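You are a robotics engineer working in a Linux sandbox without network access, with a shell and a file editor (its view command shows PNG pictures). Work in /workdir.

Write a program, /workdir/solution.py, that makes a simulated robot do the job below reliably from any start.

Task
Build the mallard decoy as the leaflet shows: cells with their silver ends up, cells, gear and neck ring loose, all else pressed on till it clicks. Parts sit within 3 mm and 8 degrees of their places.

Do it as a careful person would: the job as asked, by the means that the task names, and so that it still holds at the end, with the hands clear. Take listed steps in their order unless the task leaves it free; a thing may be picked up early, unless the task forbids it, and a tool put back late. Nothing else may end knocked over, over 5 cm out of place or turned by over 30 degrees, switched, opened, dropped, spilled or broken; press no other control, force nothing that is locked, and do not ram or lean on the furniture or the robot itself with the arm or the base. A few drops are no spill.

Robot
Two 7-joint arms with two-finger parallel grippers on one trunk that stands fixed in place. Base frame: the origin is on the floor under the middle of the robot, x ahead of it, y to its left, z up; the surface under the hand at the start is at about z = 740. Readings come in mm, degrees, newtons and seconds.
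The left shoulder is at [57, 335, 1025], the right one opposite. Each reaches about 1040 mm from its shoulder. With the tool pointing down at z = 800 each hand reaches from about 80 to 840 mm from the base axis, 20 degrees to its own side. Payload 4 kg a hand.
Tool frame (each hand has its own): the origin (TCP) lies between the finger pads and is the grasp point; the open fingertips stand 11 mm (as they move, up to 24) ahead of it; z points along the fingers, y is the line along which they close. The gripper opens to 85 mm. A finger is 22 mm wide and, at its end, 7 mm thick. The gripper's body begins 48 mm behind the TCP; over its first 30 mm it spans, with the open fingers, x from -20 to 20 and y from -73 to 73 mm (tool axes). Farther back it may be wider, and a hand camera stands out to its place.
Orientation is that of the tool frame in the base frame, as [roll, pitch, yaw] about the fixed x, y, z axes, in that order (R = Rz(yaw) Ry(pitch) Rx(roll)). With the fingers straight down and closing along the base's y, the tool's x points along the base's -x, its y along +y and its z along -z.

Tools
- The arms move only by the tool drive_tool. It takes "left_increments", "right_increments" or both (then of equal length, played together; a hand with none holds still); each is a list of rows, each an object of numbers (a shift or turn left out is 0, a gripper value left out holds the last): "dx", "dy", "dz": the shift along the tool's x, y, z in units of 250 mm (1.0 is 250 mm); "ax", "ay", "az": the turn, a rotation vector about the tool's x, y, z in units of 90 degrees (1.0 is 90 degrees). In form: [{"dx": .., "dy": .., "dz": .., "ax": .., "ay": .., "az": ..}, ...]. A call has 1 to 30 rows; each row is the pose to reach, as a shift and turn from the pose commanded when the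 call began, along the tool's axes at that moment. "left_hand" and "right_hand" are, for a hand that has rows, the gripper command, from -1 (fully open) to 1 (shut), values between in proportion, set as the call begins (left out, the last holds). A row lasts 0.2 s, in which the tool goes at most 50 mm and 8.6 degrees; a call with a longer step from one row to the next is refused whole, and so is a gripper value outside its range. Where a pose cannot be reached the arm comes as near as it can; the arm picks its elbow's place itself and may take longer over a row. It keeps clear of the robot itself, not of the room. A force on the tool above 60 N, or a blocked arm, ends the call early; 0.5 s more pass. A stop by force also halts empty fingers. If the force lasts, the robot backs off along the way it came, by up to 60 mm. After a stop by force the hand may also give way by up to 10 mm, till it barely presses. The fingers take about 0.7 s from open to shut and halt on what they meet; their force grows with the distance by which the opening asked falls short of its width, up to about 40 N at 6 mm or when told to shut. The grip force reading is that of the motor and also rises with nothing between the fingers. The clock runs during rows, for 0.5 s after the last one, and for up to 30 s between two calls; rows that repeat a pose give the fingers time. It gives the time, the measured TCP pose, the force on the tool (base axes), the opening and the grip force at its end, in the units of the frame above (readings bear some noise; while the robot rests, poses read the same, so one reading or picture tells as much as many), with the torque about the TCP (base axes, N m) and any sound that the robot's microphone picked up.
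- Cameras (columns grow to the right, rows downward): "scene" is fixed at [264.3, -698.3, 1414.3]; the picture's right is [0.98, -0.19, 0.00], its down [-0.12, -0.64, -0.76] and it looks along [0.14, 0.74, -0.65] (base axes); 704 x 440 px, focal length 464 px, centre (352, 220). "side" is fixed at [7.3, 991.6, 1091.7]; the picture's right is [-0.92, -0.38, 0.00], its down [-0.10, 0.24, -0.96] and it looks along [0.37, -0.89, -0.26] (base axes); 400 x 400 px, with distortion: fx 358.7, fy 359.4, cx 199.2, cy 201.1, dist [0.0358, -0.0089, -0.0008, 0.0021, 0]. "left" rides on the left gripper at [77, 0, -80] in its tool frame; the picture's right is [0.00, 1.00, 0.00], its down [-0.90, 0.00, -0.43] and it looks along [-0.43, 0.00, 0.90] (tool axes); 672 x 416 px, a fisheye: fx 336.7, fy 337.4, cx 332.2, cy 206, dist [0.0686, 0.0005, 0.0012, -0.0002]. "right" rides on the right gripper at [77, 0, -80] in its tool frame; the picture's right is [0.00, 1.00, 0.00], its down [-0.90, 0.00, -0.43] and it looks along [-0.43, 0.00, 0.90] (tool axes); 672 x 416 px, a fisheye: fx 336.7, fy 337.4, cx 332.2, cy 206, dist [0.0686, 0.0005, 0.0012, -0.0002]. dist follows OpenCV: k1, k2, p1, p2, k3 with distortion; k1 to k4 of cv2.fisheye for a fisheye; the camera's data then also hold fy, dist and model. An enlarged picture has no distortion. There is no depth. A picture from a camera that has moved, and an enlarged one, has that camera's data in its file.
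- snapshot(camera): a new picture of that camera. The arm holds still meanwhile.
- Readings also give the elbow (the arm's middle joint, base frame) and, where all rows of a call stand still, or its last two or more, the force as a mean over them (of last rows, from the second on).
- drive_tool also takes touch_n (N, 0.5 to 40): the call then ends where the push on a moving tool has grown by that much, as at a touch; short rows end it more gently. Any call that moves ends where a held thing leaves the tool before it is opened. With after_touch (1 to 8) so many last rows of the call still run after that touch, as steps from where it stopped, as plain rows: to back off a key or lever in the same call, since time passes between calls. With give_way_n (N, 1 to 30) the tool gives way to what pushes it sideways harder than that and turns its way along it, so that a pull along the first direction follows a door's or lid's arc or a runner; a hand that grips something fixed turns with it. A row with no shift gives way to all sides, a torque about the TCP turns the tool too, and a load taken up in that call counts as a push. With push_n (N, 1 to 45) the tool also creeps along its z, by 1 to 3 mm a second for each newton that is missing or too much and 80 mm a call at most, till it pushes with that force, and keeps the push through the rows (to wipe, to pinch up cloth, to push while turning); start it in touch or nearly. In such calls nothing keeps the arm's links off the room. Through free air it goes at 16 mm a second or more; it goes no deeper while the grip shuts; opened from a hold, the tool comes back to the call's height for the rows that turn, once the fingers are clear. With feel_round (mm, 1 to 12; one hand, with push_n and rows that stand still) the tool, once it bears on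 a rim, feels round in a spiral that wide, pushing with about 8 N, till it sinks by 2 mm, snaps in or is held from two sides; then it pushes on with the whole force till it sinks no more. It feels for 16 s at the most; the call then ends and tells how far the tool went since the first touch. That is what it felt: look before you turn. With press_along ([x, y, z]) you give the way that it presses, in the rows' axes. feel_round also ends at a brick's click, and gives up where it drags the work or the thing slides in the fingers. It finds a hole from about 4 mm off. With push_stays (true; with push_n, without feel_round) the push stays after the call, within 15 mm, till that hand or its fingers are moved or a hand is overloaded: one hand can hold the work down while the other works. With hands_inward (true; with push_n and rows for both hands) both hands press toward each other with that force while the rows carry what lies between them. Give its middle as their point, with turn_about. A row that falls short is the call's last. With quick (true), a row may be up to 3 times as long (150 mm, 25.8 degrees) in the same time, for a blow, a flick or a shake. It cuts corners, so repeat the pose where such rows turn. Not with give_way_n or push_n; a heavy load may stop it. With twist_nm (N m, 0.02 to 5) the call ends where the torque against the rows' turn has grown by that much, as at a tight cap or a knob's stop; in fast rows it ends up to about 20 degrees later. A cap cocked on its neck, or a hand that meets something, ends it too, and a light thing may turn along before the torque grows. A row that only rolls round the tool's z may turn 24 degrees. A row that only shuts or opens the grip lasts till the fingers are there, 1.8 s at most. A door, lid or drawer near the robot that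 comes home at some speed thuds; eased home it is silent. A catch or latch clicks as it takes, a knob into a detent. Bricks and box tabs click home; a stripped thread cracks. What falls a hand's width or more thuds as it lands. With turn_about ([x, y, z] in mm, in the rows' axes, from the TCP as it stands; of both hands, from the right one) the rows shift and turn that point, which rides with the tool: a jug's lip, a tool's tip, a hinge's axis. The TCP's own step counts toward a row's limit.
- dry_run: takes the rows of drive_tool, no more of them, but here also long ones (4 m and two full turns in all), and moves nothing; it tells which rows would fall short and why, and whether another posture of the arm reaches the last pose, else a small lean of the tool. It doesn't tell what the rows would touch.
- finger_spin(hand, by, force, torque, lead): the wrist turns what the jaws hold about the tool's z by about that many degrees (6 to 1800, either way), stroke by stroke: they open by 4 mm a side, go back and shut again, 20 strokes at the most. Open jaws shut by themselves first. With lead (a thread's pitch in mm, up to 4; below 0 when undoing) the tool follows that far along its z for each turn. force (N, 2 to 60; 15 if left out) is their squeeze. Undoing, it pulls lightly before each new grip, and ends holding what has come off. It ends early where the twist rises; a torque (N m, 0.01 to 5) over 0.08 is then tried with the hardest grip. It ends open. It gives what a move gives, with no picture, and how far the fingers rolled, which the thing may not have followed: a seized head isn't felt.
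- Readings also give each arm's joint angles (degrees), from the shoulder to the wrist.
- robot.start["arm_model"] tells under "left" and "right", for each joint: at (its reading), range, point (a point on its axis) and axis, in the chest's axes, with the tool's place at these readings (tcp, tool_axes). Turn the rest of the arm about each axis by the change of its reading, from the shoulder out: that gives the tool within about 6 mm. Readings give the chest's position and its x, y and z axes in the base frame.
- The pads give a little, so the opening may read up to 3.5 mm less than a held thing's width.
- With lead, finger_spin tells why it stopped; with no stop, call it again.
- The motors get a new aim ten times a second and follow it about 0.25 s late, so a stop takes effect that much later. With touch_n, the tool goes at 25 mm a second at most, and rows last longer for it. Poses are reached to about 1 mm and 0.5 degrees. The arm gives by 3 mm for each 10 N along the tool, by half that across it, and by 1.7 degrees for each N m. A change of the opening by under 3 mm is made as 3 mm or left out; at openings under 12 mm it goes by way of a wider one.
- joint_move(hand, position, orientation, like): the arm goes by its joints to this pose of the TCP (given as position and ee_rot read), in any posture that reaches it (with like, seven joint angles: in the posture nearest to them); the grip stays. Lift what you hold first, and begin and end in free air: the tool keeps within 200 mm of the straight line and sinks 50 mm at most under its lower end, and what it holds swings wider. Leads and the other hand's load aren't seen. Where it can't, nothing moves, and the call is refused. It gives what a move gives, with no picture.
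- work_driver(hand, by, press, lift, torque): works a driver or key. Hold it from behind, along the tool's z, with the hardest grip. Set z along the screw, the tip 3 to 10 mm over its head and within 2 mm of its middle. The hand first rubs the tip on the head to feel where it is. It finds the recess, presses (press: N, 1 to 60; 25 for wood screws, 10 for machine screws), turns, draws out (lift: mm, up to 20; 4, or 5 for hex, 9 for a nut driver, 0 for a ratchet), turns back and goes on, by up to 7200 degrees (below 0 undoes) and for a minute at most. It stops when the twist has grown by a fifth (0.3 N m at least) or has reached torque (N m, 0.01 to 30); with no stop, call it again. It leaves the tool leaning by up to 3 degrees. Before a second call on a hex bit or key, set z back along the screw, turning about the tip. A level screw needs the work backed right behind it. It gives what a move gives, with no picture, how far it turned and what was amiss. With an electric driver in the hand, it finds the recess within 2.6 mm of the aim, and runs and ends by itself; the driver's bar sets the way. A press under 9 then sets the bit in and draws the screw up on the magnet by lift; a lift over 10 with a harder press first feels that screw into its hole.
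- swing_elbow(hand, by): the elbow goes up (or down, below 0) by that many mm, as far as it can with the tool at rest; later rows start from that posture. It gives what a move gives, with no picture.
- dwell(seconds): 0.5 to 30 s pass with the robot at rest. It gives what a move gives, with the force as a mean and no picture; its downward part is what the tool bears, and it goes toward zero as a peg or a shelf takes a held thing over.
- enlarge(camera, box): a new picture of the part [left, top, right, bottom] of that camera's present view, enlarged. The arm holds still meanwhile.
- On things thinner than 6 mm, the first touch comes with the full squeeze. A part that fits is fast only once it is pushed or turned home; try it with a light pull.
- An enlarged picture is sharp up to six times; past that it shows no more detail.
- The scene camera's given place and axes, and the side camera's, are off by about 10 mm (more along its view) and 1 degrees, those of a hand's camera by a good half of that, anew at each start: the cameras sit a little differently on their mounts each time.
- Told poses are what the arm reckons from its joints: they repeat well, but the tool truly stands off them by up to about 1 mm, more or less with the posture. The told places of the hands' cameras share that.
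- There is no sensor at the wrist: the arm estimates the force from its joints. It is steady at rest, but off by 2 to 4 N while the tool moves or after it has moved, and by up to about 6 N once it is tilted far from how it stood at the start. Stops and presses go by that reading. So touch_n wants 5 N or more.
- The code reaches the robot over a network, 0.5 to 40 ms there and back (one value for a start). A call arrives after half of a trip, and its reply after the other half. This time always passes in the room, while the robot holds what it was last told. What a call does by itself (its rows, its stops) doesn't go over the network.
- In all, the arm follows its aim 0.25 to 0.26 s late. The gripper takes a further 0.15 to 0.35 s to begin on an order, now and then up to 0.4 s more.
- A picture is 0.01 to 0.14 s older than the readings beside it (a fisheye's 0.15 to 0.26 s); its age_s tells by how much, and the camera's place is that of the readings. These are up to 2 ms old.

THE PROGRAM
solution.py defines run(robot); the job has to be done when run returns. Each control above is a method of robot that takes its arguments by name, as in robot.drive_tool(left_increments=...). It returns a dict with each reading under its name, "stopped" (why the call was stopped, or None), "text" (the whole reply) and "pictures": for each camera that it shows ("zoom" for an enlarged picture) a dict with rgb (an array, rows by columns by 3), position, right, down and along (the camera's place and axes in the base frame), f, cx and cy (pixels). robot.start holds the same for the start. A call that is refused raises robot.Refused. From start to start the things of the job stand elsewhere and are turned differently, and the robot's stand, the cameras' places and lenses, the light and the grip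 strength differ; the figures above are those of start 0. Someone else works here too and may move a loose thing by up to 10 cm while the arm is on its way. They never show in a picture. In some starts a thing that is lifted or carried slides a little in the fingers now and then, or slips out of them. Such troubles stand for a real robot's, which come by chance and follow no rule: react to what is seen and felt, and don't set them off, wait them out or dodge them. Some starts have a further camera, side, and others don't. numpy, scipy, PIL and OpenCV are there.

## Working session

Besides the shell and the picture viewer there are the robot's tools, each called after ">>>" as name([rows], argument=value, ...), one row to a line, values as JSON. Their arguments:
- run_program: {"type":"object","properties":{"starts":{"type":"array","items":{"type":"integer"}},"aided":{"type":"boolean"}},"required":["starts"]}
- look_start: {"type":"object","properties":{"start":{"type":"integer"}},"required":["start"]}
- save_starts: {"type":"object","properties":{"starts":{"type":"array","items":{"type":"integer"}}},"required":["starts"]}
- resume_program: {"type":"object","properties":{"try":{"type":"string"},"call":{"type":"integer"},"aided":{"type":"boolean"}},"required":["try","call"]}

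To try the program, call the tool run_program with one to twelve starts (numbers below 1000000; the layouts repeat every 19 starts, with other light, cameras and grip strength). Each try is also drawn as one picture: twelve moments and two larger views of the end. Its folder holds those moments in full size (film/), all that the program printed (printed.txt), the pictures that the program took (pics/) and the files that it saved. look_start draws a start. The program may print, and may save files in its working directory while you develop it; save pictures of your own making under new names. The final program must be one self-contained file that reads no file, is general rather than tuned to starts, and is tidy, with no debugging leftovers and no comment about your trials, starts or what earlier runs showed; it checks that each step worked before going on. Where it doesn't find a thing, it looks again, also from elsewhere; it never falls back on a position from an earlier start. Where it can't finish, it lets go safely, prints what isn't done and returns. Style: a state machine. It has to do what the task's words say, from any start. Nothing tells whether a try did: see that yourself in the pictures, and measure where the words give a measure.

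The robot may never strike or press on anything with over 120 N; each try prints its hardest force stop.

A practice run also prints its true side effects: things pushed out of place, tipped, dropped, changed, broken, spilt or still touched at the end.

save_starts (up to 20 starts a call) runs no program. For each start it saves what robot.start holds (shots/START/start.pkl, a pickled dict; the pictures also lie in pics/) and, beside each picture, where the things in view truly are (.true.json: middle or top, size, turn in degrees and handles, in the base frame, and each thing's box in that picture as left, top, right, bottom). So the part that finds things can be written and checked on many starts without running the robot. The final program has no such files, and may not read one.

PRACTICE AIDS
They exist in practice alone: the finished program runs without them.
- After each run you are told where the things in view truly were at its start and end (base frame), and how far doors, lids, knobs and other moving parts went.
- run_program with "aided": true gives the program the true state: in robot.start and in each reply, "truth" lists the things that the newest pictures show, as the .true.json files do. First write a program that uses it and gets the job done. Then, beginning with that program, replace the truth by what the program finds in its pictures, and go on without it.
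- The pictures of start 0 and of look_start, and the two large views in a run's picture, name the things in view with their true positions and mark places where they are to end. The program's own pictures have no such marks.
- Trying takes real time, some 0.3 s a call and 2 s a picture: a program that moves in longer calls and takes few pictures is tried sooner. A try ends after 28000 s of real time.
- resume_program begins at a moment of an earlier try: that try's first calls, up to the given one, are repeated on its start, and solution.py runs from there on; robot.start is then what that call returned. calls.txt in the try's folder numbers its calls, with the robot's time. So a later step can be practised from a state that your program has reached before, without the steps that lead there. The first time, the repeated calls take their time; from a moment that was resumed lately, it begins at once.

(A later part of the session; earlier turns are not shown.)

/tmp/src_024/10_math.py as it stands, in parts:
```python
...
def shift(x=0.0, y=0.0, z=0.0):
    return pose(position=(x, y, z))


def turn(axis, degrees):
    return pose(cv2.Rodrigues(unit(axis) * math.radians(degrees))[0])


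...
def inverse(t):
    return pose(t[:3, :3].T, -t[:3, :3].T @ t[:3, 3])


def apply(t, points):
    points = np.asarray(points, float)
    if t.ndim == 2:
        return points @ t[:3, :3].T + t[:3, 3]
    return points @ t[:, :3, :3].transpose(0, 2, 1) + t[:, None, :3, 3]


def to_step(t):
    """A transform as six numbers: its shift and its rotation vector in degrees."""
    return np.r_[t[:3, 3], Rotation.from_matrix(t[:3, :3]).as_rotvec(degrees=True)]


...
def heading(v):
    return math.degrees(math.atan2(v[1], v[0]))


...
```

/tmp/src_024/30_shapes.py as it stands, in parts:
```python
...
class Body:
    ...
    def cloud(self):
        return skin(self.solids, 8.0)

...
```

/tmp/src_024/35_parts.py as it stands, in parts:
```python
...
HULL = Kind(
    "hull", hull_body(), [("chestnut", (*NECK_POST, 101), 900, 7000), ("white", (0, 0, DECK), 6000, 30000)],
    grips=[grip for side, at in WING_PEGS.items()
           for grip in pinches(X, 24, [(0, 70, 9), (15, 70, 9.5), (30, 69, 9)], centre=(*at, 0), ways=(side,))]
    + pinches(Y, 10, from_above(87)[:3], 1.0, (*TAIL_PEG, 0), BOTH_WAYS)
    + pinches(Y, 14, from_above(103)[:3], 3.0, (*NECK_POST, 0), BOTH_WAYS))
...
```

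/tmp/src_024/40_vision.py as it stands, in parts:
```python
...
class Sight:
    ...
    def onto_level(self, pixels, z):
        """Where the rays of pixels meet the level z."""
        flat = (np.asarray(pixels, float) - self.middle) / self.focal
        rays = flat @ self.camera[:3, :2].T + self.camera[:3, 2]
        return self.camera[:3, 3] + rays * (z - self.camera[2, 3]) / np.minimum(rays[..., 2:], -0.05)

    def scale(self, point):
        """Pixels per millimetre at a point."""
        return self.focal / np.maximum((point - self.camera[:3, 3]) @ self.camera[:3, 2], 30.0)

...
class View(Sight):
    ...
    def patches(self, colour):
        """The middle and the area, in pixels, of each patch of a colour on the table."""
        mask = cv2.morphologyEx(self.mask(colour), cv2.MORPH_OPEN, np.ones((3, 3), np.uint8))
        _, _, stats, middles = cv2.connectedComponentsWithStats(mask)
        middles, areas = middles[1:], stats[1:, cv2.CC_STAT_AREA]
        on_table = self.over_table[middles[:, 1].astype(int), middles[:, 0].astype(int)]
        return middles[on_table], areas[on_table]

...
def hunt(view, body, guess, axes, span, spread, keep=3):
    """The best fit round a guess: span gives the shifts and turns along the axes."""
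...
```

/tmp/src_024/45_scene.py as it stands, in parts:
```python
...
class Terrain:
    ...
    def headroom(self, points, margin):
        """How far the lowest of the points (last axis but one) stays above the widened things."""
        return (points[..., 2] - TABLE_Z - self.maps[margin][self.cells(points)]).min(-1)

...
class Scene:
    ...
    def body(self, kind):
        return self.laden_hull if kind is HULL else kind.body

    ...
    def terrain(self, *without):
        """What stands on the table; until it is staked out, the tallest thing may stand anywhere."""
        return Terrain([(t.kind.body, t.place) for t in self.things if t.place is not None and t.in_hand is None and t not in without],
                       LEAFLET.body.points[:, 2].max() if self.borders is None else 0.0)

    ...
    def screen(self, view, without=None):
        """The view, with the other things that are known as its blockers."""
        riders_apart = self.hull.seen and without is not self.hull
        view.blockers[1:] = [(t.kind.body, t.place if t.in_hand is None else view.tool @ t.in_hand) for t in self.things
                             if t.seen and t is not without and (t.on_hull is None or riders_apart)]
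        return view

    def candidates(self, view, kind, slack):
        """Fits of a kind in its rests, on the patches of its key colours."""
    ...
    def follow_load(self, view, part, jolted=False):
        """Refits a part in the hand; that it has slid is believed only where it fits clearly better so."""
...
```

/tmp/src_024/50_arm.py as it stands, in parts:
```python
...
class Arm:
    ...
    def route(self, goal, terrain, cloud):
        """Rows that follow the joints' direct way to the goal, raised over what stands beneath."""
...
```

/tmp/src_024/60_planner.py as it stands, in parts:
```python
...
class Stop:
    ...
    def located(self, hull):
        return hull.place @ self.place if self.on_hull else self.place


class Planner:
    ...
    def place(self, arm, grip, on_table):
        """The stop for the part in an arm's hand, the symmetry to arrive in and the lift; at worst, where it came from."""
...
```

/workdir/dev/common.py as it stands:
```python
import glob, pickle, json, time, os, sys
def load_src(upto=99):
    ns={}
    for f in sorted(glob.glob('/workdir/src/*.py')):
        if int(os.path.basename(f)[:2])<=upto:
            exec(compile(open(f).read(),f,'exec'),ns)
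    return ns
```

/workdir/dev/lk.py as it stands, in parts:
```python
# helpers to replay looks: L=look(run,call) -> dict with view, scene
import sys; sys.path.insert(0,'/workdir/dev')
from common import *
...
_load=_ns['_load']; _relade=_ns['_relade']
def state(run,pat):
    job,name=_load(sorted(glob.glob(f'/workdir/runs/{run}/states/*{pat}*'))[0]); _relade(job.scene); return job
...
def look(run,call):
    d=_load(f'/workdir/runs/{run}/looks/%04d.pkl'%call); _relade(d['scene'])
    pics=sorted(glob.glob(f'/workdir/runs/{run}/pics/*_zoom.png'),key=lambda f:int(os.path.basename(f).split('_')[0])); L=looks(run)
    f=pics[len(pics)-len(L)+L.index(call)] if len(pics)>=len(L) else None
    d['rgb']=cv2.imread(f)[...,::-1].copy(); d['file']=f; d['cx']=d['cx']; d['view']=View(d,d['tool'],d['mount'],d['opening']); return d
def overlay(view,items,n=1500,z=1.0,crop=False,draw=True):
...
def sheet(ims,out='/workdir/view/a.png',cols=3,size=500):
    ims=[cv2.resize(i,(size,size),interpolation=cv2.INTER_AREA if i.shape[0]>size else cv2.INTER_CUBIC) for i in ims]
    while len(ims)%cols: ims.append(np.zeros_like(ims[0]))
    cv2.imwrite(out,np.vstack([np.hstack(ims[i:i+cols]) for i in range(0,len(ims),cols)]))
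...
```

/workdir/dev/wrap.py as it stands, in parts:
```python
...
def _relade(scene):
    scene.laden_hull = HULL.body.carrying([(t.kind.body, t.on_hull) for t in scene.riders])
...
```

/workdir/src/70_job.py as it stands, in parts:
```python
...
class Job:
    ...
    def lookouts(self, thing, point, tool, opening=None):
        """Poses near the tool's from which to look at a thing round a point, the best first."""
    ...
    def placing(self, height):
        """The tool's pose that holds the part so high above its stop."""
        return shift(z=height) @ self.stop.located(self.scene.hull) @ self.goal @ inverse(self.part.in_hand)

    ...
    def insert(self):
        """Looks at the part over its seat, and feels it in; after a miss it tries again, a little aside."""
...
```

```bash
cd /workdir && awk '/^DRAG hull call 510/{on=1} on' runs/024_start69/log.txt | cut -c1-200 | head -64; grep -n "hull" runs/024_start69/log.txt | sed -n '1,14p' | cut -c1-170
```

```text
DRAG hull call 510 clock 796 real 1032 cpu 84 
   511 d l n5  [519.1  40.5 835.5] F [8.1 0.5 1.7] w 24.1  
   512 d l n1  [519.1  40.5 835.5] F [0.3 0.1 0.1] w 33.7  
   513 d l n5  [522.   41.3 867.7] F [-0.6  0.1  0.1] w 33.7  
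   514 d l n4  [445.7  23.1 947.4] F [-0.4 -0.5  1.1] w 33.7  
   516 look r150 [437.42  20.55 802.39]
     follow hull True [-0.07 -0.83  0.02 -0.01  0.01  0.24] 0.80/1.00/1140
CHOOSE hull call 516 clock 803 real 1045 cpu 84 
   517 d l n13  [ 379.7  499.8 1089.4] F [ 0.1  0.2 -0.3] w 33.7  
APPROACH right wing call 517 clock 807 real 1049 cpu 85 right w24 lean 0
   518 d r n10  [ 536.2 -200.2  899.4] F [0.2 0.6 1.2] w 33.3  
   520 look r150 [ 542.31 -223.64  769.18]
     follow hull True [ 0.28 -1.04  0.3   0.01 -0.02 -0.38] 0.82/0.40/350
     follow right wing True [-0.31 -0.21 -0.33  0.01 -0.01  0.07] 0.78/1.00/628
GRASP right wing call 520 clock 811 real 1054 cpu 85 
   521 d r n2  [ 542.  -223.7  842.9] F [ 0.3 -1.7  0.1] w 33.3  
   522 d r n10 T [ 541.6 -223.9  795.2] F [ 1.2 -1.   1.6] w 33.3  
   524 look r90 [ 542.   -223.86  768.85]
     follow right wing True [-0.38  0.2  -0.49 -0.    0.    0.03] 0.79/0.64/362
   525 d r n6 T [ 541.7 -223.   768.1] F [ 0.6 -0.4  2.2] w 33.3  
   526 d r n1  [ 541.5 -223.1  768.1] F [ 0.9 -0.3  1.8] w 24.1  
   527 d r n4  [ 541.7 -223.2  793.8] F [ 0.4  0.2 -1.3] w 24.1  
CARRY right wing call 527 clock 821 real 1063 cpu 85 
   528 d r n24  [527.9 -39.4 919.4] F [ 0.8  0.5 -0.1] w 24.1  
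   529 d r n14  [536.4  43.5 963.1] F [ 0.2 -0.1  0.7] w 24.1  
   531 look r150 [512.77  36.18 833.21]
     DETECT hull False strays  cpu 0
     follow hull False [0. 0. 0. 0. 0. 0.] 0.08/0.50/632
     follow_load right wing False [0. 0. 0. 0. 0. 0.] 0.18/0.31/167 0.29/0.33/182 0.40/0.40/178 0.32/0.34/163
CHOOSE right wing call 531 clock 832 real 1086 cpu 86 
   532 d r n24  [ 402.6 -485.6 1086.5] F [ 0.2  1.  -0.6] w 24.1  
   533 d r n2  [ 379.4 -499.6 1090. ] F [ 1.5  0.2 -0.8] w 24.1  
   534 d l n15  [ 310.8  -59.1 1039.3] F [-0.5  0.4  0.2] w 33.7  
   536 look r240 [437.62  18.67 740.  ]
   537 d l n7  [ 489.3  157.1 1040.4] F [-0.9  0.5  0.3] w 33.7  
   539 look r240 [437.62  18.67 740.  ]
   540 d l n10  [ 330.   121.1 1040. ] F [-1.4  0.2  0.4] w 33.7  
   542 look r240 [437.62  18.67 740.  ]
     DETECT hull False strays  cpu 0
   543 d l n11  [ 250.9   14.3 1049.8] F [-0.2  1.3 -0.1] w 33.7  
   545 look r240 [330. 130. 740.]
     follow drilled block True [-0.08 -0.29  0.27  0.01  0.01 -0.18] 0.90/1.00/573
   546 d l n7  [ 374.   271.4 1039.8] F [-1.2  0.1 -0.7] w 33.7  
   548 look r240 [330. 130. 740.]
     follow drilled block False [0. 0. 0. 0. 0. 0.] 0.00/0.00/0
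   549 d l n10  [ 217.2  226.4 1040.1] F [ 0.5 -0.1 -0.1] w 33.7  
   551 look r240 [330. 130. 740.]
     follow drilled block False [0. 0. 0. 0. 0. 0.] 0.00/0.00/0
     DETECT hull False strays  cpu 1
   552 d l n12  [ 211.8 -206.  1049.1] F [ 0.   0.7 -1.3] w 33.7  
   554 look r240 [ 330. -130.  740.]
     follow left wing True [-0.16 -1.56  0.29  0.01 -0.01 -0.19] 0.76/1.00/692
   555 d l n7  [ 426.4  -16.8 1039.8] F [ 0.1  0.4 -0.3] w 33.7  
   557 look r240 [ 330. -130.  740.]
     follow left wing True [-0.16  0.98 -0.52 -0.01  0.01 -0.55] 0.78/1.00/696
   558 d l n10  [ 264.2    3.3 1040.2] F [-0.7 -1.4  0.6] w 33.7  
   560 look r240 [ 330. -130.  740.]
     follow left wing True [-0.63 -0.69 -0.2   0.01  0.   -0.01] 0.80/1.00/692
     DETECT hull False strays  cpu 0
   561 d l n15  [ 505.7   15.7 1039.7] F [-0.6  0.6  0.5] w 33.7  
   563 look r240 [600. 130. 740.]
   564 d l n7  [ 603.6  278.6 1040.3] F [-0.6 -0.7 -0.4] w 33.7  
   566 look r240 [600. 130. 740.]
   567 d l n10  [ 465.   191.4 1039.8] F [-0.3  0.9 -0.7] w 33.7  
39:     follow hull True [-7.44  0.28  5.59 -0.01  0.    0.18] 0.92/1.00/2608
58:     DETECT hull True level [360.64  56.74 802.33] up [0. 0. 1.] in hull [ 1.23 -0.   62.5 ] strays  cpu 1
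59:     follow hull True [-27.22 -45.91  -0.05   0.     0.     0.78] 0.05/0.78/2045 0.92/0.85/2389 0.50/0.80/2212 0.92/0.85/2389
69:     follow hull True [-0.03  0.36  0.18 -0.   -0.01 -0.02] 0.91/0.81/2198
82:     follow_hull hull True [-0.24  0.22 -0.3  -0.   -0.01 -0.02] 0.93/0.24/710
96:     follow hull True [ 0.38 -0.11  0.19  0.    0.01  0.04] 0.91/0.66/1769
120:     follow hull True [-0.81  0.06  0.07  0.   -0.    0.13] 0.89/0.87/2364
130:     follow_hull hull True [-0.04  0.3  -0.23 -0.04 -0.01  0.04] 0.90/0.28/825
141:     follow_hull hull True [-0.01  0.01  0.12 -0.03 -0.01 -0.01] 0.90/0.27/805
155:     follow hull True [ 0.08 -0.3   0.27  0.06  0.02 -0.03] 0.90/0.69/1873
180:     follow hull True [ 0.24 -0.42 -0.48  0.01  0.01 -0.11] 0.86/0.77/2033
195:     follow_hull hull True [-0.11 -0.15 -0.11 -0.01 -0.02 -0.02] 0.90/0.36/964
207:     follow hull True [0.09 0.14 0.24 0.01 0.01 0.02] 0.88/0.80/2076
228:     follow hull True [ 0.08  0.23  0.12 -0.    0.01 -0.03] 0.92/0.77/1952
```

View /workdir/runs/024_start69/film.png

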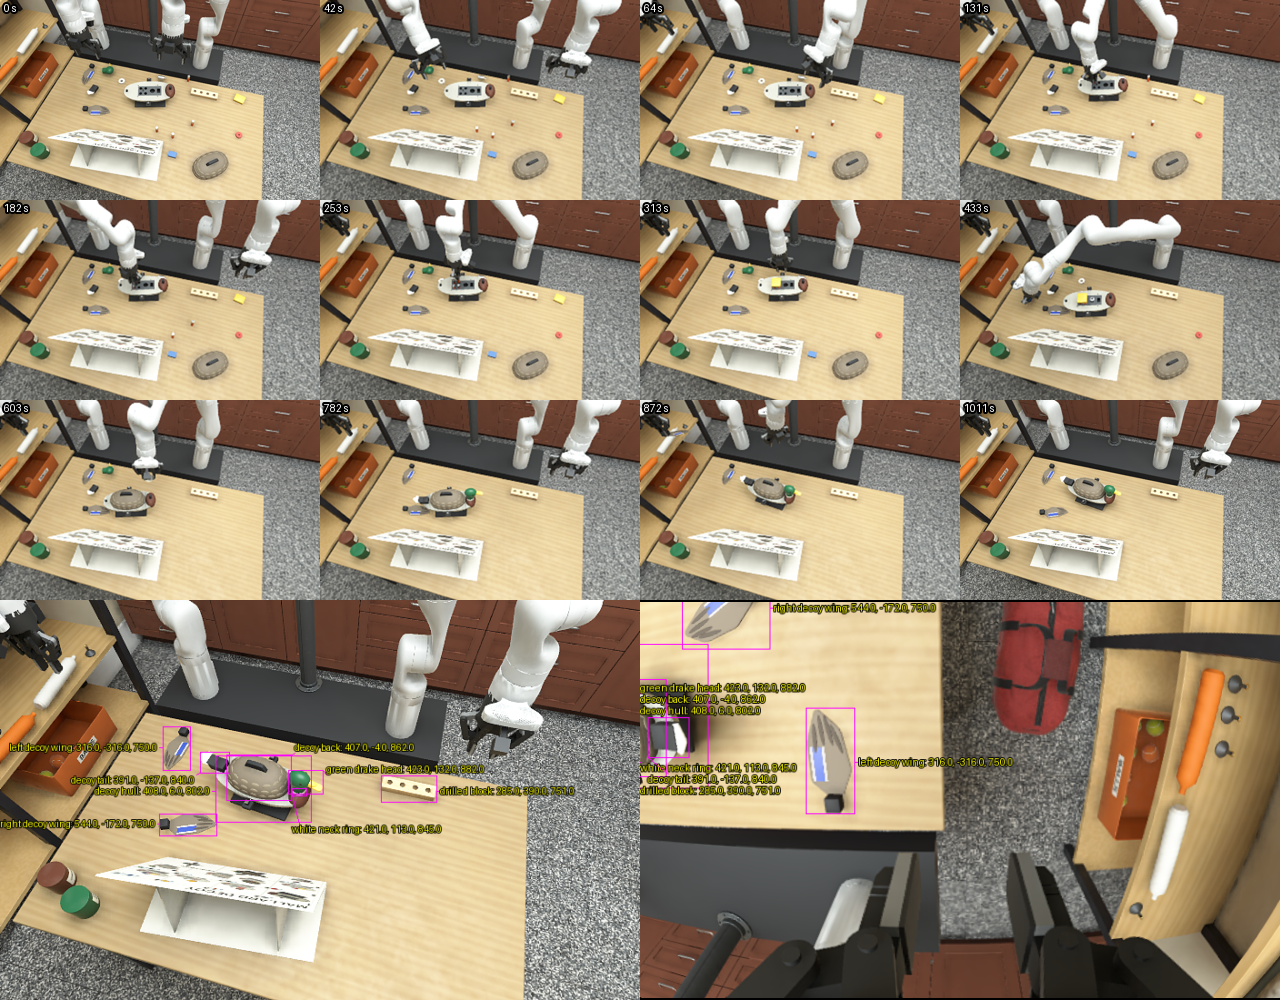

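```bash
cd /workdir && python dev/lk.py 024_start69 524 531 536 539; grep -E "^(52[6-9]|530)[ :.]" runs/024_start69/calls.txt | cut -c1-300
```

```text
526 819.6 s drive_tool
527 820.9 s drive_tool
528 827.3 s drive_tool
529 831.4 s drive_tool
530 832.4 s dwell
```

View /workdir/view/a.png

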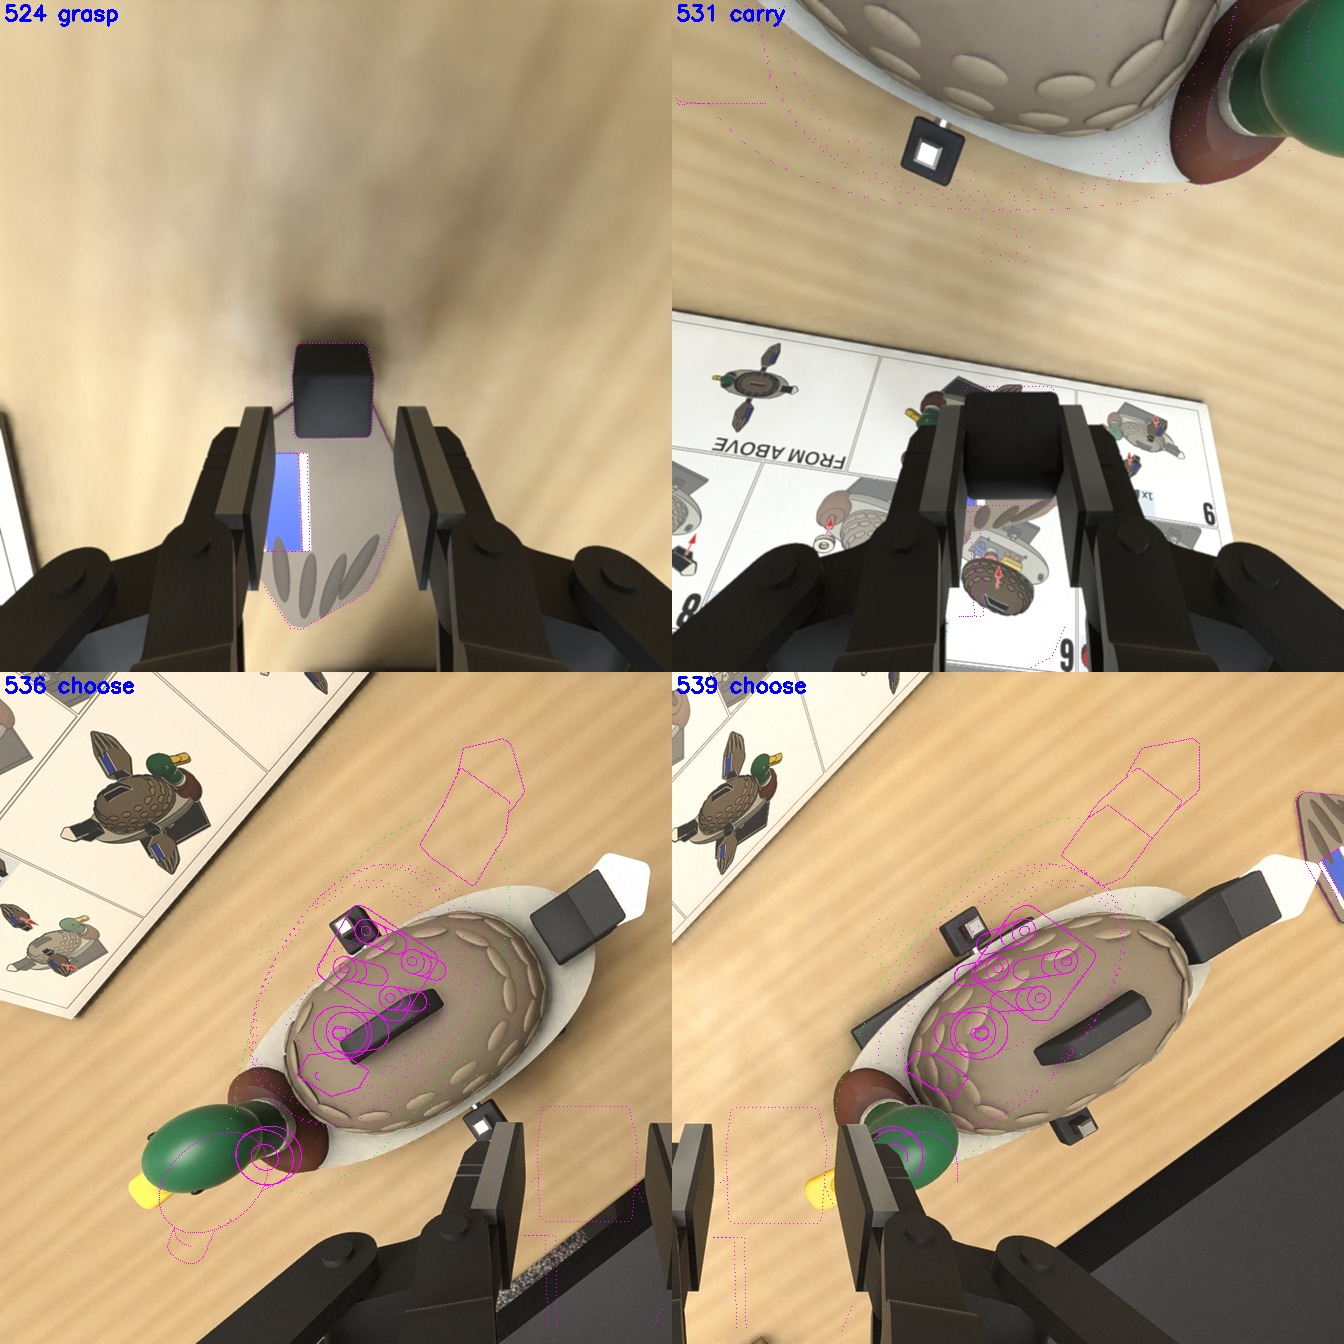

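```bash
cd /workdir && grep -c "follow_load.*False" runs/02[1-4]*/log.txt | grep -v ":0"; cat > /tmp/a.py <<'E'
import sys; sys.path.insert(0,'/workdir/dev')
from lk import *
run='024_start69'
ds=[look(run,c) for c in (536,539,542)]; sc=ds[-1]['scene']; vs=[d['view'] for d in ds]
for v in vs:
    sc.screen(v)
    for col,*_ in HULL.keys:
        px,ar=v.patches(col); s=v.onto_level(px,840); print(col,[(np.round(a[:2]),round(b)) for a,b in zip(s,ar/v.scale(s)**2) if b>300])
    for f in sc.candidates(v,HULL,0): print(f.place[:3,3],heading(f.place[:,0]),f.support,f.share,f.length,f.evidence)
print(HULL.body.radius)
d=look(run,531); v=d['view']; p=d['part']; sc=d['scene']; sc.screen(v,p); g=v.tool@p.in_hand
t=time.time(); f=hunt(v,p.kind.body,g,v.tool,(12,0,12,0,90,0),sc.SLID,keep=6); print(time.time()-t,f.support,f.length,to_step(inverse(v.tool)@f.place@inverse(p.in_hand)))
job=state(run,'carry') 
job,_=_load(sorted(glob.glob(f'/workdir/runs/{run}/states/0527*'))[0]); _relade(job.scene); arm=job.arm; sc=job.scene; part=job.part
job.stop,job.goal,job.lift=Planner(job.arms,sc,part).place(arm,job.grip,False)
goal=job.lookouts(sc.hull,apply(job.stop.located(sc.hull),12*Z),job.placing(0))[0]; T=sc.terrain(); rows=arm.route(goal,T,arm.cloud())
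for r in rows[::2]:
    print(r[:3,3].round(),[round(float(T.headroom(apply(r@turn(Y,a)@part.in_hand,part.kind.body.cloud),2))) for a in (0,-10,-20,-30,-40)])
E
python /tmp/a.py
```

```text
runs/024_start69/log.txt:1
chestnut [(array([445., 100.]), 588), (array([394., 111.]), 623)]
white [(array([ 391., -162.]), 837), (array([433., -95.]), 636), (array([459.,  70.]), 486), (array([368.,  72.]), 482)]
chestnut [(array([449., 111.]), 906)]
white [(array([ 386., -167.]), 857), (array([441., -83.]), 741), (array([468.,  71.]), 709)]
chestnut [(array([394., 111.]), 384)]
white [(array([ 392., -164.]), 717), (array([354., -81.]), 375), (array([424., -99.]), 325), (array([365.,  80.]), 412), (array([456.,  71.]), 615)]
138.07671017635812
0.23209476470947266 0.5065552091458766 294.36518843145296 [-2.47  0.06 -4.43  0.08 56.94 -0.14]Traceback (most recent call last):
  File "/tmp/a.py", line 14, in <module>
    job,_=_load(sorted(glob.glob(f'/workdir/runs/{run}/states/0527*'))[0]); _relade(job.scene); arm=job.arm; sc=job.scene; part=job.part
          ^^^^^
NameError: name '_load' is not defined. Did you mean: 'float'?
```

```bash
cd /workdir && sed -i 's/^from lk import \*/from lk import *\nfrom lk import _load,_relade/; /^for v in vs:/,/^print(HULL/d' /tmp/a.py && cat >> /tmp/a.py <<'E'
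sheet([overlay(v,[(p.kind.body,f.place)],600,z=3,crop=True)],cols=1,size=600)
E
python /tmp/a.py
```

```text
0.2323615550994873 0.5065552091458766 294.36518843145296 [-2.47  0.06 -4.43  0.08 56.94 -0.14]
[ 542. -224.  833.] [-46, -31, -17, 1, 22]
[ 541. -213.  911.] [31, 42, 55, 68, 81]
[ 540. -192.  920.] [41, 52, 61, 72, 85]
[ 538. -172.  920.] [42, 49, 58, 67, 76]
[ 536. -153.  913.] [36, 43, 49, 55, 61]
[ 535. -135.  911.] [32, 39, 44, 50, 48]
[ 533. -118.  908.] [29, 36, 40, 44, 49]
[ 531. -102.  911.] [31, 40, 47, 52, 55]
[530. -86. 915.] [37, 47, 54, 60, 66]
[529. -72. 916.] [37, 51, 58, 61, 65]
[528. -58. 918.] [39, 55, 59, 65, 67]
[528. -45. 918.] [39, 56, 61, 66, 67]
[528. -32. 920.] [47, 63, 67, 71, 68]
[529. -19. 923.] [70, 70, 83, 90, 97]
[530.  -5. 923.] [150, 154, 153, 153, 153]
[532.   8. 921.] [148, 152, 152, 151, 152]
[533.  20. 926.] [78, 76, 88, 94, 156]
[535.  31. 942.] [83, 91, 100, 109, 173]
[536.  41. 958.] [109, 110, 126, 188, 189]
```

View /workdir/view/a.png

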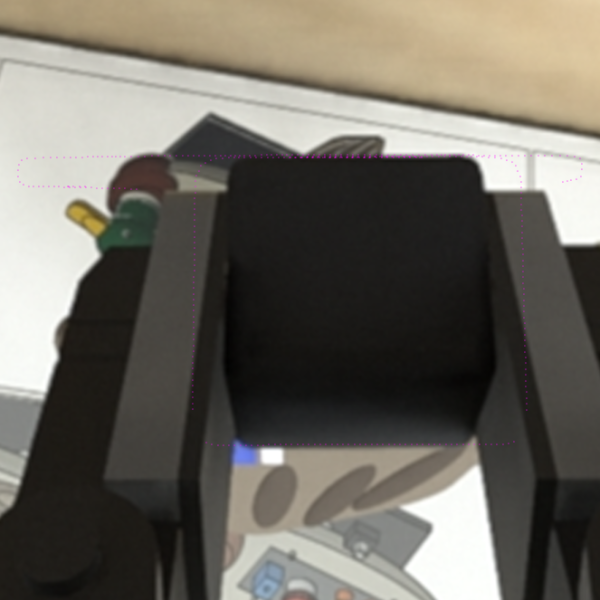

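```bash
cd /workdir && cat > /tmp/a.py <<'E'
import sys; sys.path.insert(0,'/workdir/dev')
from lk import *
from lk import _load,_relade
run='024_start69'
d=look(run,531); v=d['view']; p=d['part']; sc=d['scene']; sc.screen(v,p); g=v.tool@p.in_hand
F=[]
for a in range(10,64,6):
    ax=v.tool@shift(z=14)
    f=hunt(v,p.kind.body,ax@turn(Y,a)@inverse(ax)@g,ax,(6,0,6,0,3,0),sc.SLID,keep=3); F.append(f); print(a,'%.2f %.0f %.0f'%(f.support,f.length,f.evidence),to_step(inverse(ax)@f.place@inverse(g)@ax))
f=max(F,key=lambda f:f.evidence)
sheet([overlay(v,[(p.kind.body,f.place)],600,z=3,crop=True)],cols=1,size=600)
job,_=_load(sorted(glob.glob(f'/workdir/runs/{run}/states/0527*'))[0]); _relade(job.scene); arm=job.arm; sc=job.scene; part=job.part
job.stop,job.goal,job.lift=Planner(job.arms,sc,part).place(arm,job.grip,False)
goal=job.lookouts(sc.hull,apply(job.stop.located(sc.hull),12*Z),job.placing(0))[0]; T=sc.terrain(); rows=arm.route(goal,T,arm.cloud())
for r in rows[2:30:2]:
    print(r[:3,3].round(),[round(float(T.headroom(apply(r@turn(Y,a)@part.in_hand,part.kind.body.cloud),2))) for a in (0,10,15,20,30,40)])
E
python /tmp/a.py
```

```text
10 0.38 160 -11 [-2.18 -0.03  2.75 -0.15 12.37  3.62]
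16 0.40 144 -7 [-4.19 -0.43  2.83 -0.57 20.93  6.11]
22 0.38 156 -10 [-0.24 -0.06 -0.62 -0.29 22.09  3.4 ]
28 0.66 147 31 [-0.62 -0.2  -1.95  0.17 28.8   0.06]
34 0.63 138 25 [ 2.24  0.04 -5.59 -0.01 34.47  0.19]
40 0.65 145 29 [-0.32 -0.21 -2.35  0.3  28.98 -0.14]
46 0.41 165 -7 [ 3.62  0.01 -4.22 -0.33 50.12  0.47]
52 0.47 148 2 [ 0.87 -0.    0.14  0.1  50.6  -0.23]
58 0.48 275 8 [ 5.7   0.01 -5.14  0.69 56.86 -1.16]
[ 541. -213.  911.] [31, 16, 6, -4, -23, 62]
[ 540. -192.  920.] [41, 27, 15, 4, -16, -35]
[ 538. -172.  920.] [42, 31, 22, 9, -14, -31]
[ 536. -153.  913.] [36, 28, 20, 10, -11, -36]
[ 535. -135.  911.] [32, 26, 19, 13, -3, -27]
[ 533. -118.  908.] [29, 20, 15, 9, -7, -27]
[ 531. -102.  911.] [31, 22, 16, 10, -7, -28]
[530. -86. 915.] [37, 25, 18, 9, -10, -27]
[529. -72. 916.] [37, 21, 12, 4, -15, -33]
[528. -58. 918.] [39, 20, 11, 0, -20, -37]
[528. -45. 918.] [39, 19, 10, 1, -26, -38]
[528. -32. 920.] [47, 29, 23, 42, 29, 11]
[529. -19. 923.] [70, 66, 63, 57, 40, 20]
[530.  -5. 923.] [150, 74, 64, 62, 59, 46]
```

```bash
cd /workdir; ls; wc -l src/*; cat src/45_scene.py
```

```text
dev
pics
runs
shots
solution.py
src
start0
view
    93 src/10_math.py
    94 src/20_kin.py
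   127 src/30_shapes.py
    44 src/32_hand.py
   265 src/35_parts.py
   313 src/40_vision.py
   295 src/45_scene.py
   202 src/50_arm.py
   184 src/60_planner.py
   400 src/70_job.py
  2017 total
# ----------------------------------------------------------------------------
# What stands where
# ----------------------------------------------------------------------------


class Terrain:
    """The heights of what stands on the table, as maps that widen it by several margins."""

    CELL = 2.0
    CORNER = np.array([0.0, -900.0])
    SHAPE = np.array([650, 900])
    MARGINS = (2, 4, 8, 14, 30)

    def __init__(self, bodies, floor=0.0):
        heights = np.full(self.SHAPE, floor, np.float32)
        for body, place in bodies:
            points = apply(place, body.skin)
            np.maximum.at(heights, self.cells(points), (points[:, 2] - TABLE_Z).astype(np.float32))
        self.maps = {}
        for margin in self.MARGINS:
            side = 2 * round(margin / self.CELL) + 1
            shape = cv2.MORPH_RECT if side == 3 else cv2.MORPH_ELLIPSE
            self.maps[margin] = cv2.dilate(heights, cv2.getStructuringElement(shape, (side, side)))

    def cells(self, points):
        cells = np.clip(((points[..., :2] - self.CORNER) / self.CELL).astype(int), 0, self.SHAPE - 1)
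        return cells[..., 0], cells[..., 1]

    def headroom(self, points, margin):
        """How far the lowest of the points (last axis but one) stays above the widened things."""
        return (points[..., 2] - TABLE_Z - self.maps[margin][self.cells(points)]).min(-1)

    def lets_pass(self, points, way):
        """Whether the points get into the open on that way, and nowhere closer to anything than they are."""
        passing = points + np.r_[0.0, np.linspace(0.2, 1.0, 12)][:, None, None] * way
        clashes = (self.headroom(passing[:, :, None], 14) < -1.0).sum(1)
        return clashes[-1] == 0 and clashes[1:].max() <= 0.8 * clashes[0]

    def elbow_room(self, points):
        """How far each point on the table is from the nearest thing."""
        free = cv2.distanceTransform((self.maps[2] == 0).astype(np.uint8), cv2.DIST_L2, 5)
        return free[self.cells(points)] * self.CELL


@dataclass(eq=False)
class Thing:
    kind: Kind
    place: np.ndarray = None    # where it was last seen
    seen: bool = False          # whether it is taken to be there still
    on_hull: np.ndarray = None  # its pose in the hull's frame while it rides on the hull
    in_hand: np.ndarray = None  # its pose in the tool's frame while it is held
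    seat: np.ndarray = None     # the seat in which it has been fitted
    conviction: float = 0.3     # how much speaks for the way round that it is taken to lie
    attempts: int = 0

    @property
    def middle(self):
        return apply(self.place, self.kind.body.centre)

    @property
    def on_table(self):
        return self.on_hull is None and self.in_hand is None

    def overlaps(self, body, place):
        """Whether it is known to stand where a body would be."""
        if not self.seen or self.in_hand is not None:
            return False
        own, points = self.kind.body, apply(inverse(self.place) @ place, np.vstack([body.skin[::5], body.centre]))
        near = points[np.linalg.norm(points - own.centre, axis=1) < own.radius]
        return own.distance(near).min(initial=0.0) < -2.0


class Scene:
    # How far a pose may be off along and about each axis before a picture is taken.
    ON_TABLE = (4.0, 4.0, 1.0, 0.1, 0.1, 5.0)
    ASKEW = (3.0, 3.0, 2.0, 4.0, 4.0, 4.0)
    CLOSE_UP = (1.5, 1.5, 0.6, 0.15, 0.15, 0.7)
    IN_HAND = (0.5, 0.25, 0.3, 0.15, 0.2, 0.15)
    SLID = (2.0, 0.4, 2.0, 0.6, 3.0, 3.0)
    IN_SEAT = (0.4, 0.4, 2.0, 0.5, 0.5, 3.0)
    FOUND, KEPT = 0.52, 0.42

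    def __init__(self):
        self.hull, self.leaflet = Thing(HULL), Thing(LEAFLET)
        self.parts = [Thing(kind) for step in STEPS for kind in step]
        self.others = [Thing(BLOCK), Thing(TIN), Thing(TIN)]
        self.things = [self.hull, self.leaflet, *self.parts, *self.others]
        self.laden_hull = HULL.body
        self.borders = None

    def body(self, kind):
        return self.laden_hull if kind is HULL else kind.body

    @property
    def riders(self):
        return [part for part in self.parts if part.on_hull is not None]

    def terrain(self, *without):
        """What stands on the table; until it is staked out, the tallest thing may stand anywhere."""
        return Terrain([(t.kind.body, t.place) for t in self.things if t.place is not None and t.in_hand is None and t not in without],
                       LEAFLET.body.points[:, 2].max() if self.borders is None else 0.0)

    def put(self, thing, place):
        """Notes where a thing stands on the table."""
        thing.place, thing.seen = place, True
        for rider in self.riders:
            rider.place = self.hull.place @ rider.on_hull

    def board(self, part, on_hull):
        """Notes where a part rides on the hull, or with None that it doesn't."""
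        part.on_hull = on_hull
        if on_hull is not None:
            part.place, part.seen = self.hull.place @ on_hull, True
        self.laden_hull = HULL.body.carrying([(t.kind.body, t.on_hull) for t in self.riders])

    def screen(self, view, without=None):
        """The view, with the other things that are known as its blockers."""
        riders_apart = self.hull.seen and without is not self.hull
        view.blockers[1:] = [(t.kind.body, t.place if t.in_hand is None else view.tool @ t.in_hand) for t in self.things
                             if t.seen and t is not without and (t.on_hull is None or riders_apart)]
        return view

    def candidates(self, view, kind, slack):
        """Fits of a kind in its rests, on the patches of its key colours."""
        for colour, point, least, most in kind.keys:
            pixels, areas = view.patches(colour)
            for rest in kind.rests:
                key = apply(rest, point)
                spots = view.onto_level(pixels, TABLE_Z + key[2])
                sizes = areas / view.scale(spots) ** 2
                likely = (sizes > least) & (sizes < most) & (np.abs(spots[:, :2] - [650, 0]) < [500, 780]).all(1)
                reach = slack + 5.0 + 0.25 * math.sqrt(most)
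                yaw = 180.0 / kind.turns if abs(rest[2, 2]) > 0.99 else 180.0
                for spot in spots[likely]:
                    yield hunt(view, self.body(kind), shift(*(spot - key)) @ rest, shift(*spot), (reach, reach, 0, 0, 0, yaw),
                               np.add(self.ON_TABLE, [0, 0, slack, 0, 0, 0]))

    def strays(self, views, kind, around):
        """Fits of a part in any pose, also on top of something, where its colour shows in all views of a place."""
        (colour, core), radius = kind.core or kind.keys[0][:2], kind.body.radius
        points = around + 90.0 * Z + lattice((220.0, 220.0, 88.0), radius / 7.0)
        room = self.terrain(*(t for t in self.things if not t.seen)).headroom
        points = points[(room(points[:, None], 30) < 1.5 * radius) & (room(points[:, None], 2) > -8.0)]
        shown = np.zeros((len(views), len(points)), bool)
        for view, row in zip(views, shown):
            alike = view.blockers[:1] + [(body, place) for body, place in view.blockers if body in (kind.body, LEAFLET.body)]
            side = round(9.0 * view.scale(around))
            row[:] = view.sample(cv2.blur(view.mask(colour, alike), (side, side)), points) > 50
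        points, shown = points[shown.sum(0) > 1], shown[:, shown.sum(0) > 1]
        points = points[np.all([row | view.hidden(points, 2.0) for view, row in zip(views, shown)], 0)]
        tiles = np.floor(points[:, :2] / (3.0 * radius)) @ [1000, 1]
        names, counts = np.unique(tiles, return_counts=True)
        for name in names[np.argsort(-counts)[:8]]:
            yield tumble(views, kind.body, [a @ shift(*np.negative(core)) for a in kind.attitudes], points[tiles == name], self.ASKEW)

    def settle(self, view, kind, place, reach=3.0):
        """The fit near a pose in which a thing has come to rest."""
        place, spread = (place, self.ASKEW) if kind.askew(place) else (kind.level(place), self.ON_TABLE)
        return refine([view], self.body(kind), place, shift(*apply(place, kind.body.centre)), spread, reach)

    def detect(self, views, kind, slack=0.0, around=None):
        """Finds the missing things of a kind where the views together speak most for them; around a point, in any pose."""
        missing = [t for t in self.things if t.kind is kind and not t.seen and t.on_table]
        found, least = [], 0.6 * kind.body.radius * len(views) * (around is not None)
        for view in [self.screen(view) for view in views if missing]:
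            for fit in self.candidates(view, kind, slack):
                if fit.support > self.FOUND:
                    fits = [fit] + [self.settle(v, kind, kind.level(fit.place), 4.0) for v in views if v is not view]
                    if fit.telling or sum(f.share for f in fits) > 0.7:
                        found.append((sum(f.evidence for f in fits), fit.place, self.things))
        if missing and kind.seats and around is not None and len(views) > 1:
            alike = [t for t in self.parts if t.kind is kind]
            for fit in self.strays(views, kind, around):
                if fit.support > self.FOUND:
                    found.append((fit.evidence, fit.place, alike))
                    if fit.evidence > 2.0 * least:
                        break
        for evidence, place, rivals in sorted(found, key=lambda f: -f[0]):
            if missing and evidence > least and not any(t.overlaps(kind.body, place) for t in rivals):
                thing = min(missing, key=lambda t: 1e3 if t.place is None else gap(t.place, place)[0])
                missing.remove(thing)
                self.put(thing, place)
                thing.conviction = Thing.conviction
                for view in views:
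                    self.tell_ends(self.screen(view, thing), thing)

    def credit(self, view, kind, place):
        """How much a view speaks for the way round that a part lies in a pose."""
        eye = apply(inverse(place), view.camera[:3, 3])
        if kind.token is None:
            return refine([view], kind.hollow, place, place, self.IN_SEAT, 1.0).evidence / 5.0 if eye[2] < 0.0 else 0.0
        colour, marks = kind.token
        points = apply(place, marks)
        points = points[view.frames(points) & ~view.hidden(points) & ~kind.body.hides(eye, marks + 1.2 * unit(eye - marks))]
        share = view.sample(view.mask(colour, ()), points).sum() / 255.0 / max(len(points), 1)
        return min(10.0 * share - 1.0, 1.0) * len(np.unique(view.project(points).round(), axis=0)) / 60.0

    def tell_ends(self, view, thing):
        """Turns a thing end for end in the mind where the views so far speak for that."""
        kind = thing.kind
        if kind.waist is None:
            return
        thing.conviction += self.credit(view, kind, thing.place) - self.credit(view, kind, thing.place @ kind.end_for_end)
        if thing.conviction < 0.0:
            thing.conviction, thing.place = -thing.conviction, thing.place @ kind.end_for_end
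            if thing.on_hull is not None:
                self.board(thing, thing.on_hull @ kind.end_for_end)

    def follow(self, view, thing):
        """Refits a thing on the table; tells whether the view shows it. One that should show but doesn't goes missing."""
        fit = self.settle(self.screen(view, thing), thing.kind, thing.place)
        if fit.telling and fit.support > self.KEPT:
            self.put(thing, fit.place)
            self.tell_ends(view, thing)
        elif fit.telling:
            thing.seen = False
            if not thing.kind.askew(thing.place):
                self.detect([view], thing.kind)
        return fit.telling and thing.seen

    def update(self, view, without=None):
        """Follows the things on the table whose middles a view frames."""
        for thing in self.things:
            if thing.seen and thing.on_table and thing not in (self.leaflet, without) and view.frames(thing.middle):
                self.follow(view, thing)

    def follow_hull(self, view, point):
        """Refits the hull with the picture's own measure round a point on it; tells whether it is still there."""
        fit = refine([self.screen(view, self.hull)], self.laden_hull, self.hull.place, shift(*point), self.CLOSE_UP, 2.5, 1500)
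        if fit.support > self.FOUND:
            self.put(self.hull, fit.place)
        return fit.evidence > -25.0

    def follow_load(self, view, part, jolted=False):
        """Refits a part in the hand; that it has slid is believed only where it fits clearly better so."""
        body, guess = part.kind.body, view.tool @ part.in_hand
        fit = refine([self.screen(view, part)], body, guess, view.tool, self.IN_HAND, 0.8, 700)
        for slid in (refine([view], body, guess, view.tool, self.SLID, 1.5, 700),
                     hunt(view, body, guess, view.tool, (8, 0, 12, 0, 24, 0), self.SLID, keep=4)):
            if slid.evidence > fit.evidence + (0.05 if jolted else 0.09) * fit.length:
                fit = refine([view], body, slid.place, view.tool, self.SLID, 0.8, 700)
        if fit.support > self.KEPT:
            part.in_hand = inverse(view.tool) @ fit.place
        return fit.support > self.KEPT

    def follow_rider(self, view, part):
        """Refits a part in or over its seat; tells whether the view shows it there."""
        self.screen(view, part)
        half = part.kind.entry / 2
        guess = self.hull.place @ part.on_hull
        guess[2, 3] += part.kind.seats[0][2, 3] + half - part.on_hull[2, 3]
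        fit = hunt(view, part.kind.body, guess, guess, (0, 0, half + 3.0, 0, 0, 8.0 * (part.kind.turns < ROUND)), self.IN_SEAT)
        fit = refine([view], part.kind.body, fit.place, fit.place, self.IN_SEAT, 1.0, 700)
        if fit.support > self.KEPT:
            self.board(part, inverse(self.hull.place) @ fit.place)
            self.tell_ends(view, part)
        return fit.support > self.KEPT

    def find_leaflet(self, views):
        """Sets the leaflet where white lies within its sheet and wood round it."""
        across, up = (g.ravel() for g in np.meshgrid(np.linspace(-204, 204, 13), [0.02, 0.06, 0.3, 0.6, 0.95]))
        inside = np.column_stack([152 * up, across, 265 * up])
        outside = np.vstack([[(-7, y, 0) for y in np.linspace(-204, 204, 13)],
                             [(152 * u, y, 265 * u) for u in (0.0, 0.1, 0.6, 0.9) for y in (-218, 218)]])
        points, within = np.vstack([inside, outside]), np.arange(len(inside) + len(outside)) < len(inside)
        masks = [[cv2.blur(self.screen(v, self.leaflet).mask(colour), (5, 5)) / 255.0 for colour in ("white", "wood")]
                 for v in views]
        best = np.array([750.0, 0.0, 0.0])
        for span in ((260, 360, 14), (24, 36, 4), (5, 7, 1)):
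            grid = best + np.stack(np.meshgrid(*(np.linspace(-s, s, n) for s, n in zip(span, (21, 21, 7)))), -1).reshape(-1, 3)
            places = np.array([shift(x, y, TABLE_Z) @ turn(Z, yaw) for x, y, yaw in grid])
            merit = 0.0
            for view, (white, wood) in zip(views, masks):
                merit = (merit + view.sample(white, apply(places, points)) @ np.where(within, 0.5, -1.0)
                         + view.sample(wood, apply(places, points)) @ np.where(within, -3.0, 0.5))
            best = grid[merit.argmax()]
        if merit.max() > 15.0:
            self.put(self.leaflet, places[merit.argmax()])

    def stake_out(self):
        """Takes the ground between the things that stand on the table for table."""
        self.borders = ConvexHull([t.middle[:2] for t in self.things if t.seen]).equations

    def overstep(self, points):
        """How far each point lies outside of the ground that is known to be table."""
        return (points[..., :2] @ self.borders[:, :2].T + self.borders[:, 2]).max(-1)

    def free_spots(self, terrain, radius):
        """The freest point in each square of the table before the robot, if that much is free round it."""
        squares = np.array([(x, y) for x in (260.0, 390.0, 520.0) for y in np.arange(-390.0, 390.0, 130.0)])
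        points = squares[:, None] + np.stack(np.meshgrid(*[np.arange(0.0, 130.0, 10.0)] * 2), -1).reshape(-1, 2)
        room = terrain.elbow_room(points) * (self.overstep(points) < 0.0)
        return points[np.arange(len(points)), room.argmax(1)][room.max(1) > radius]
```

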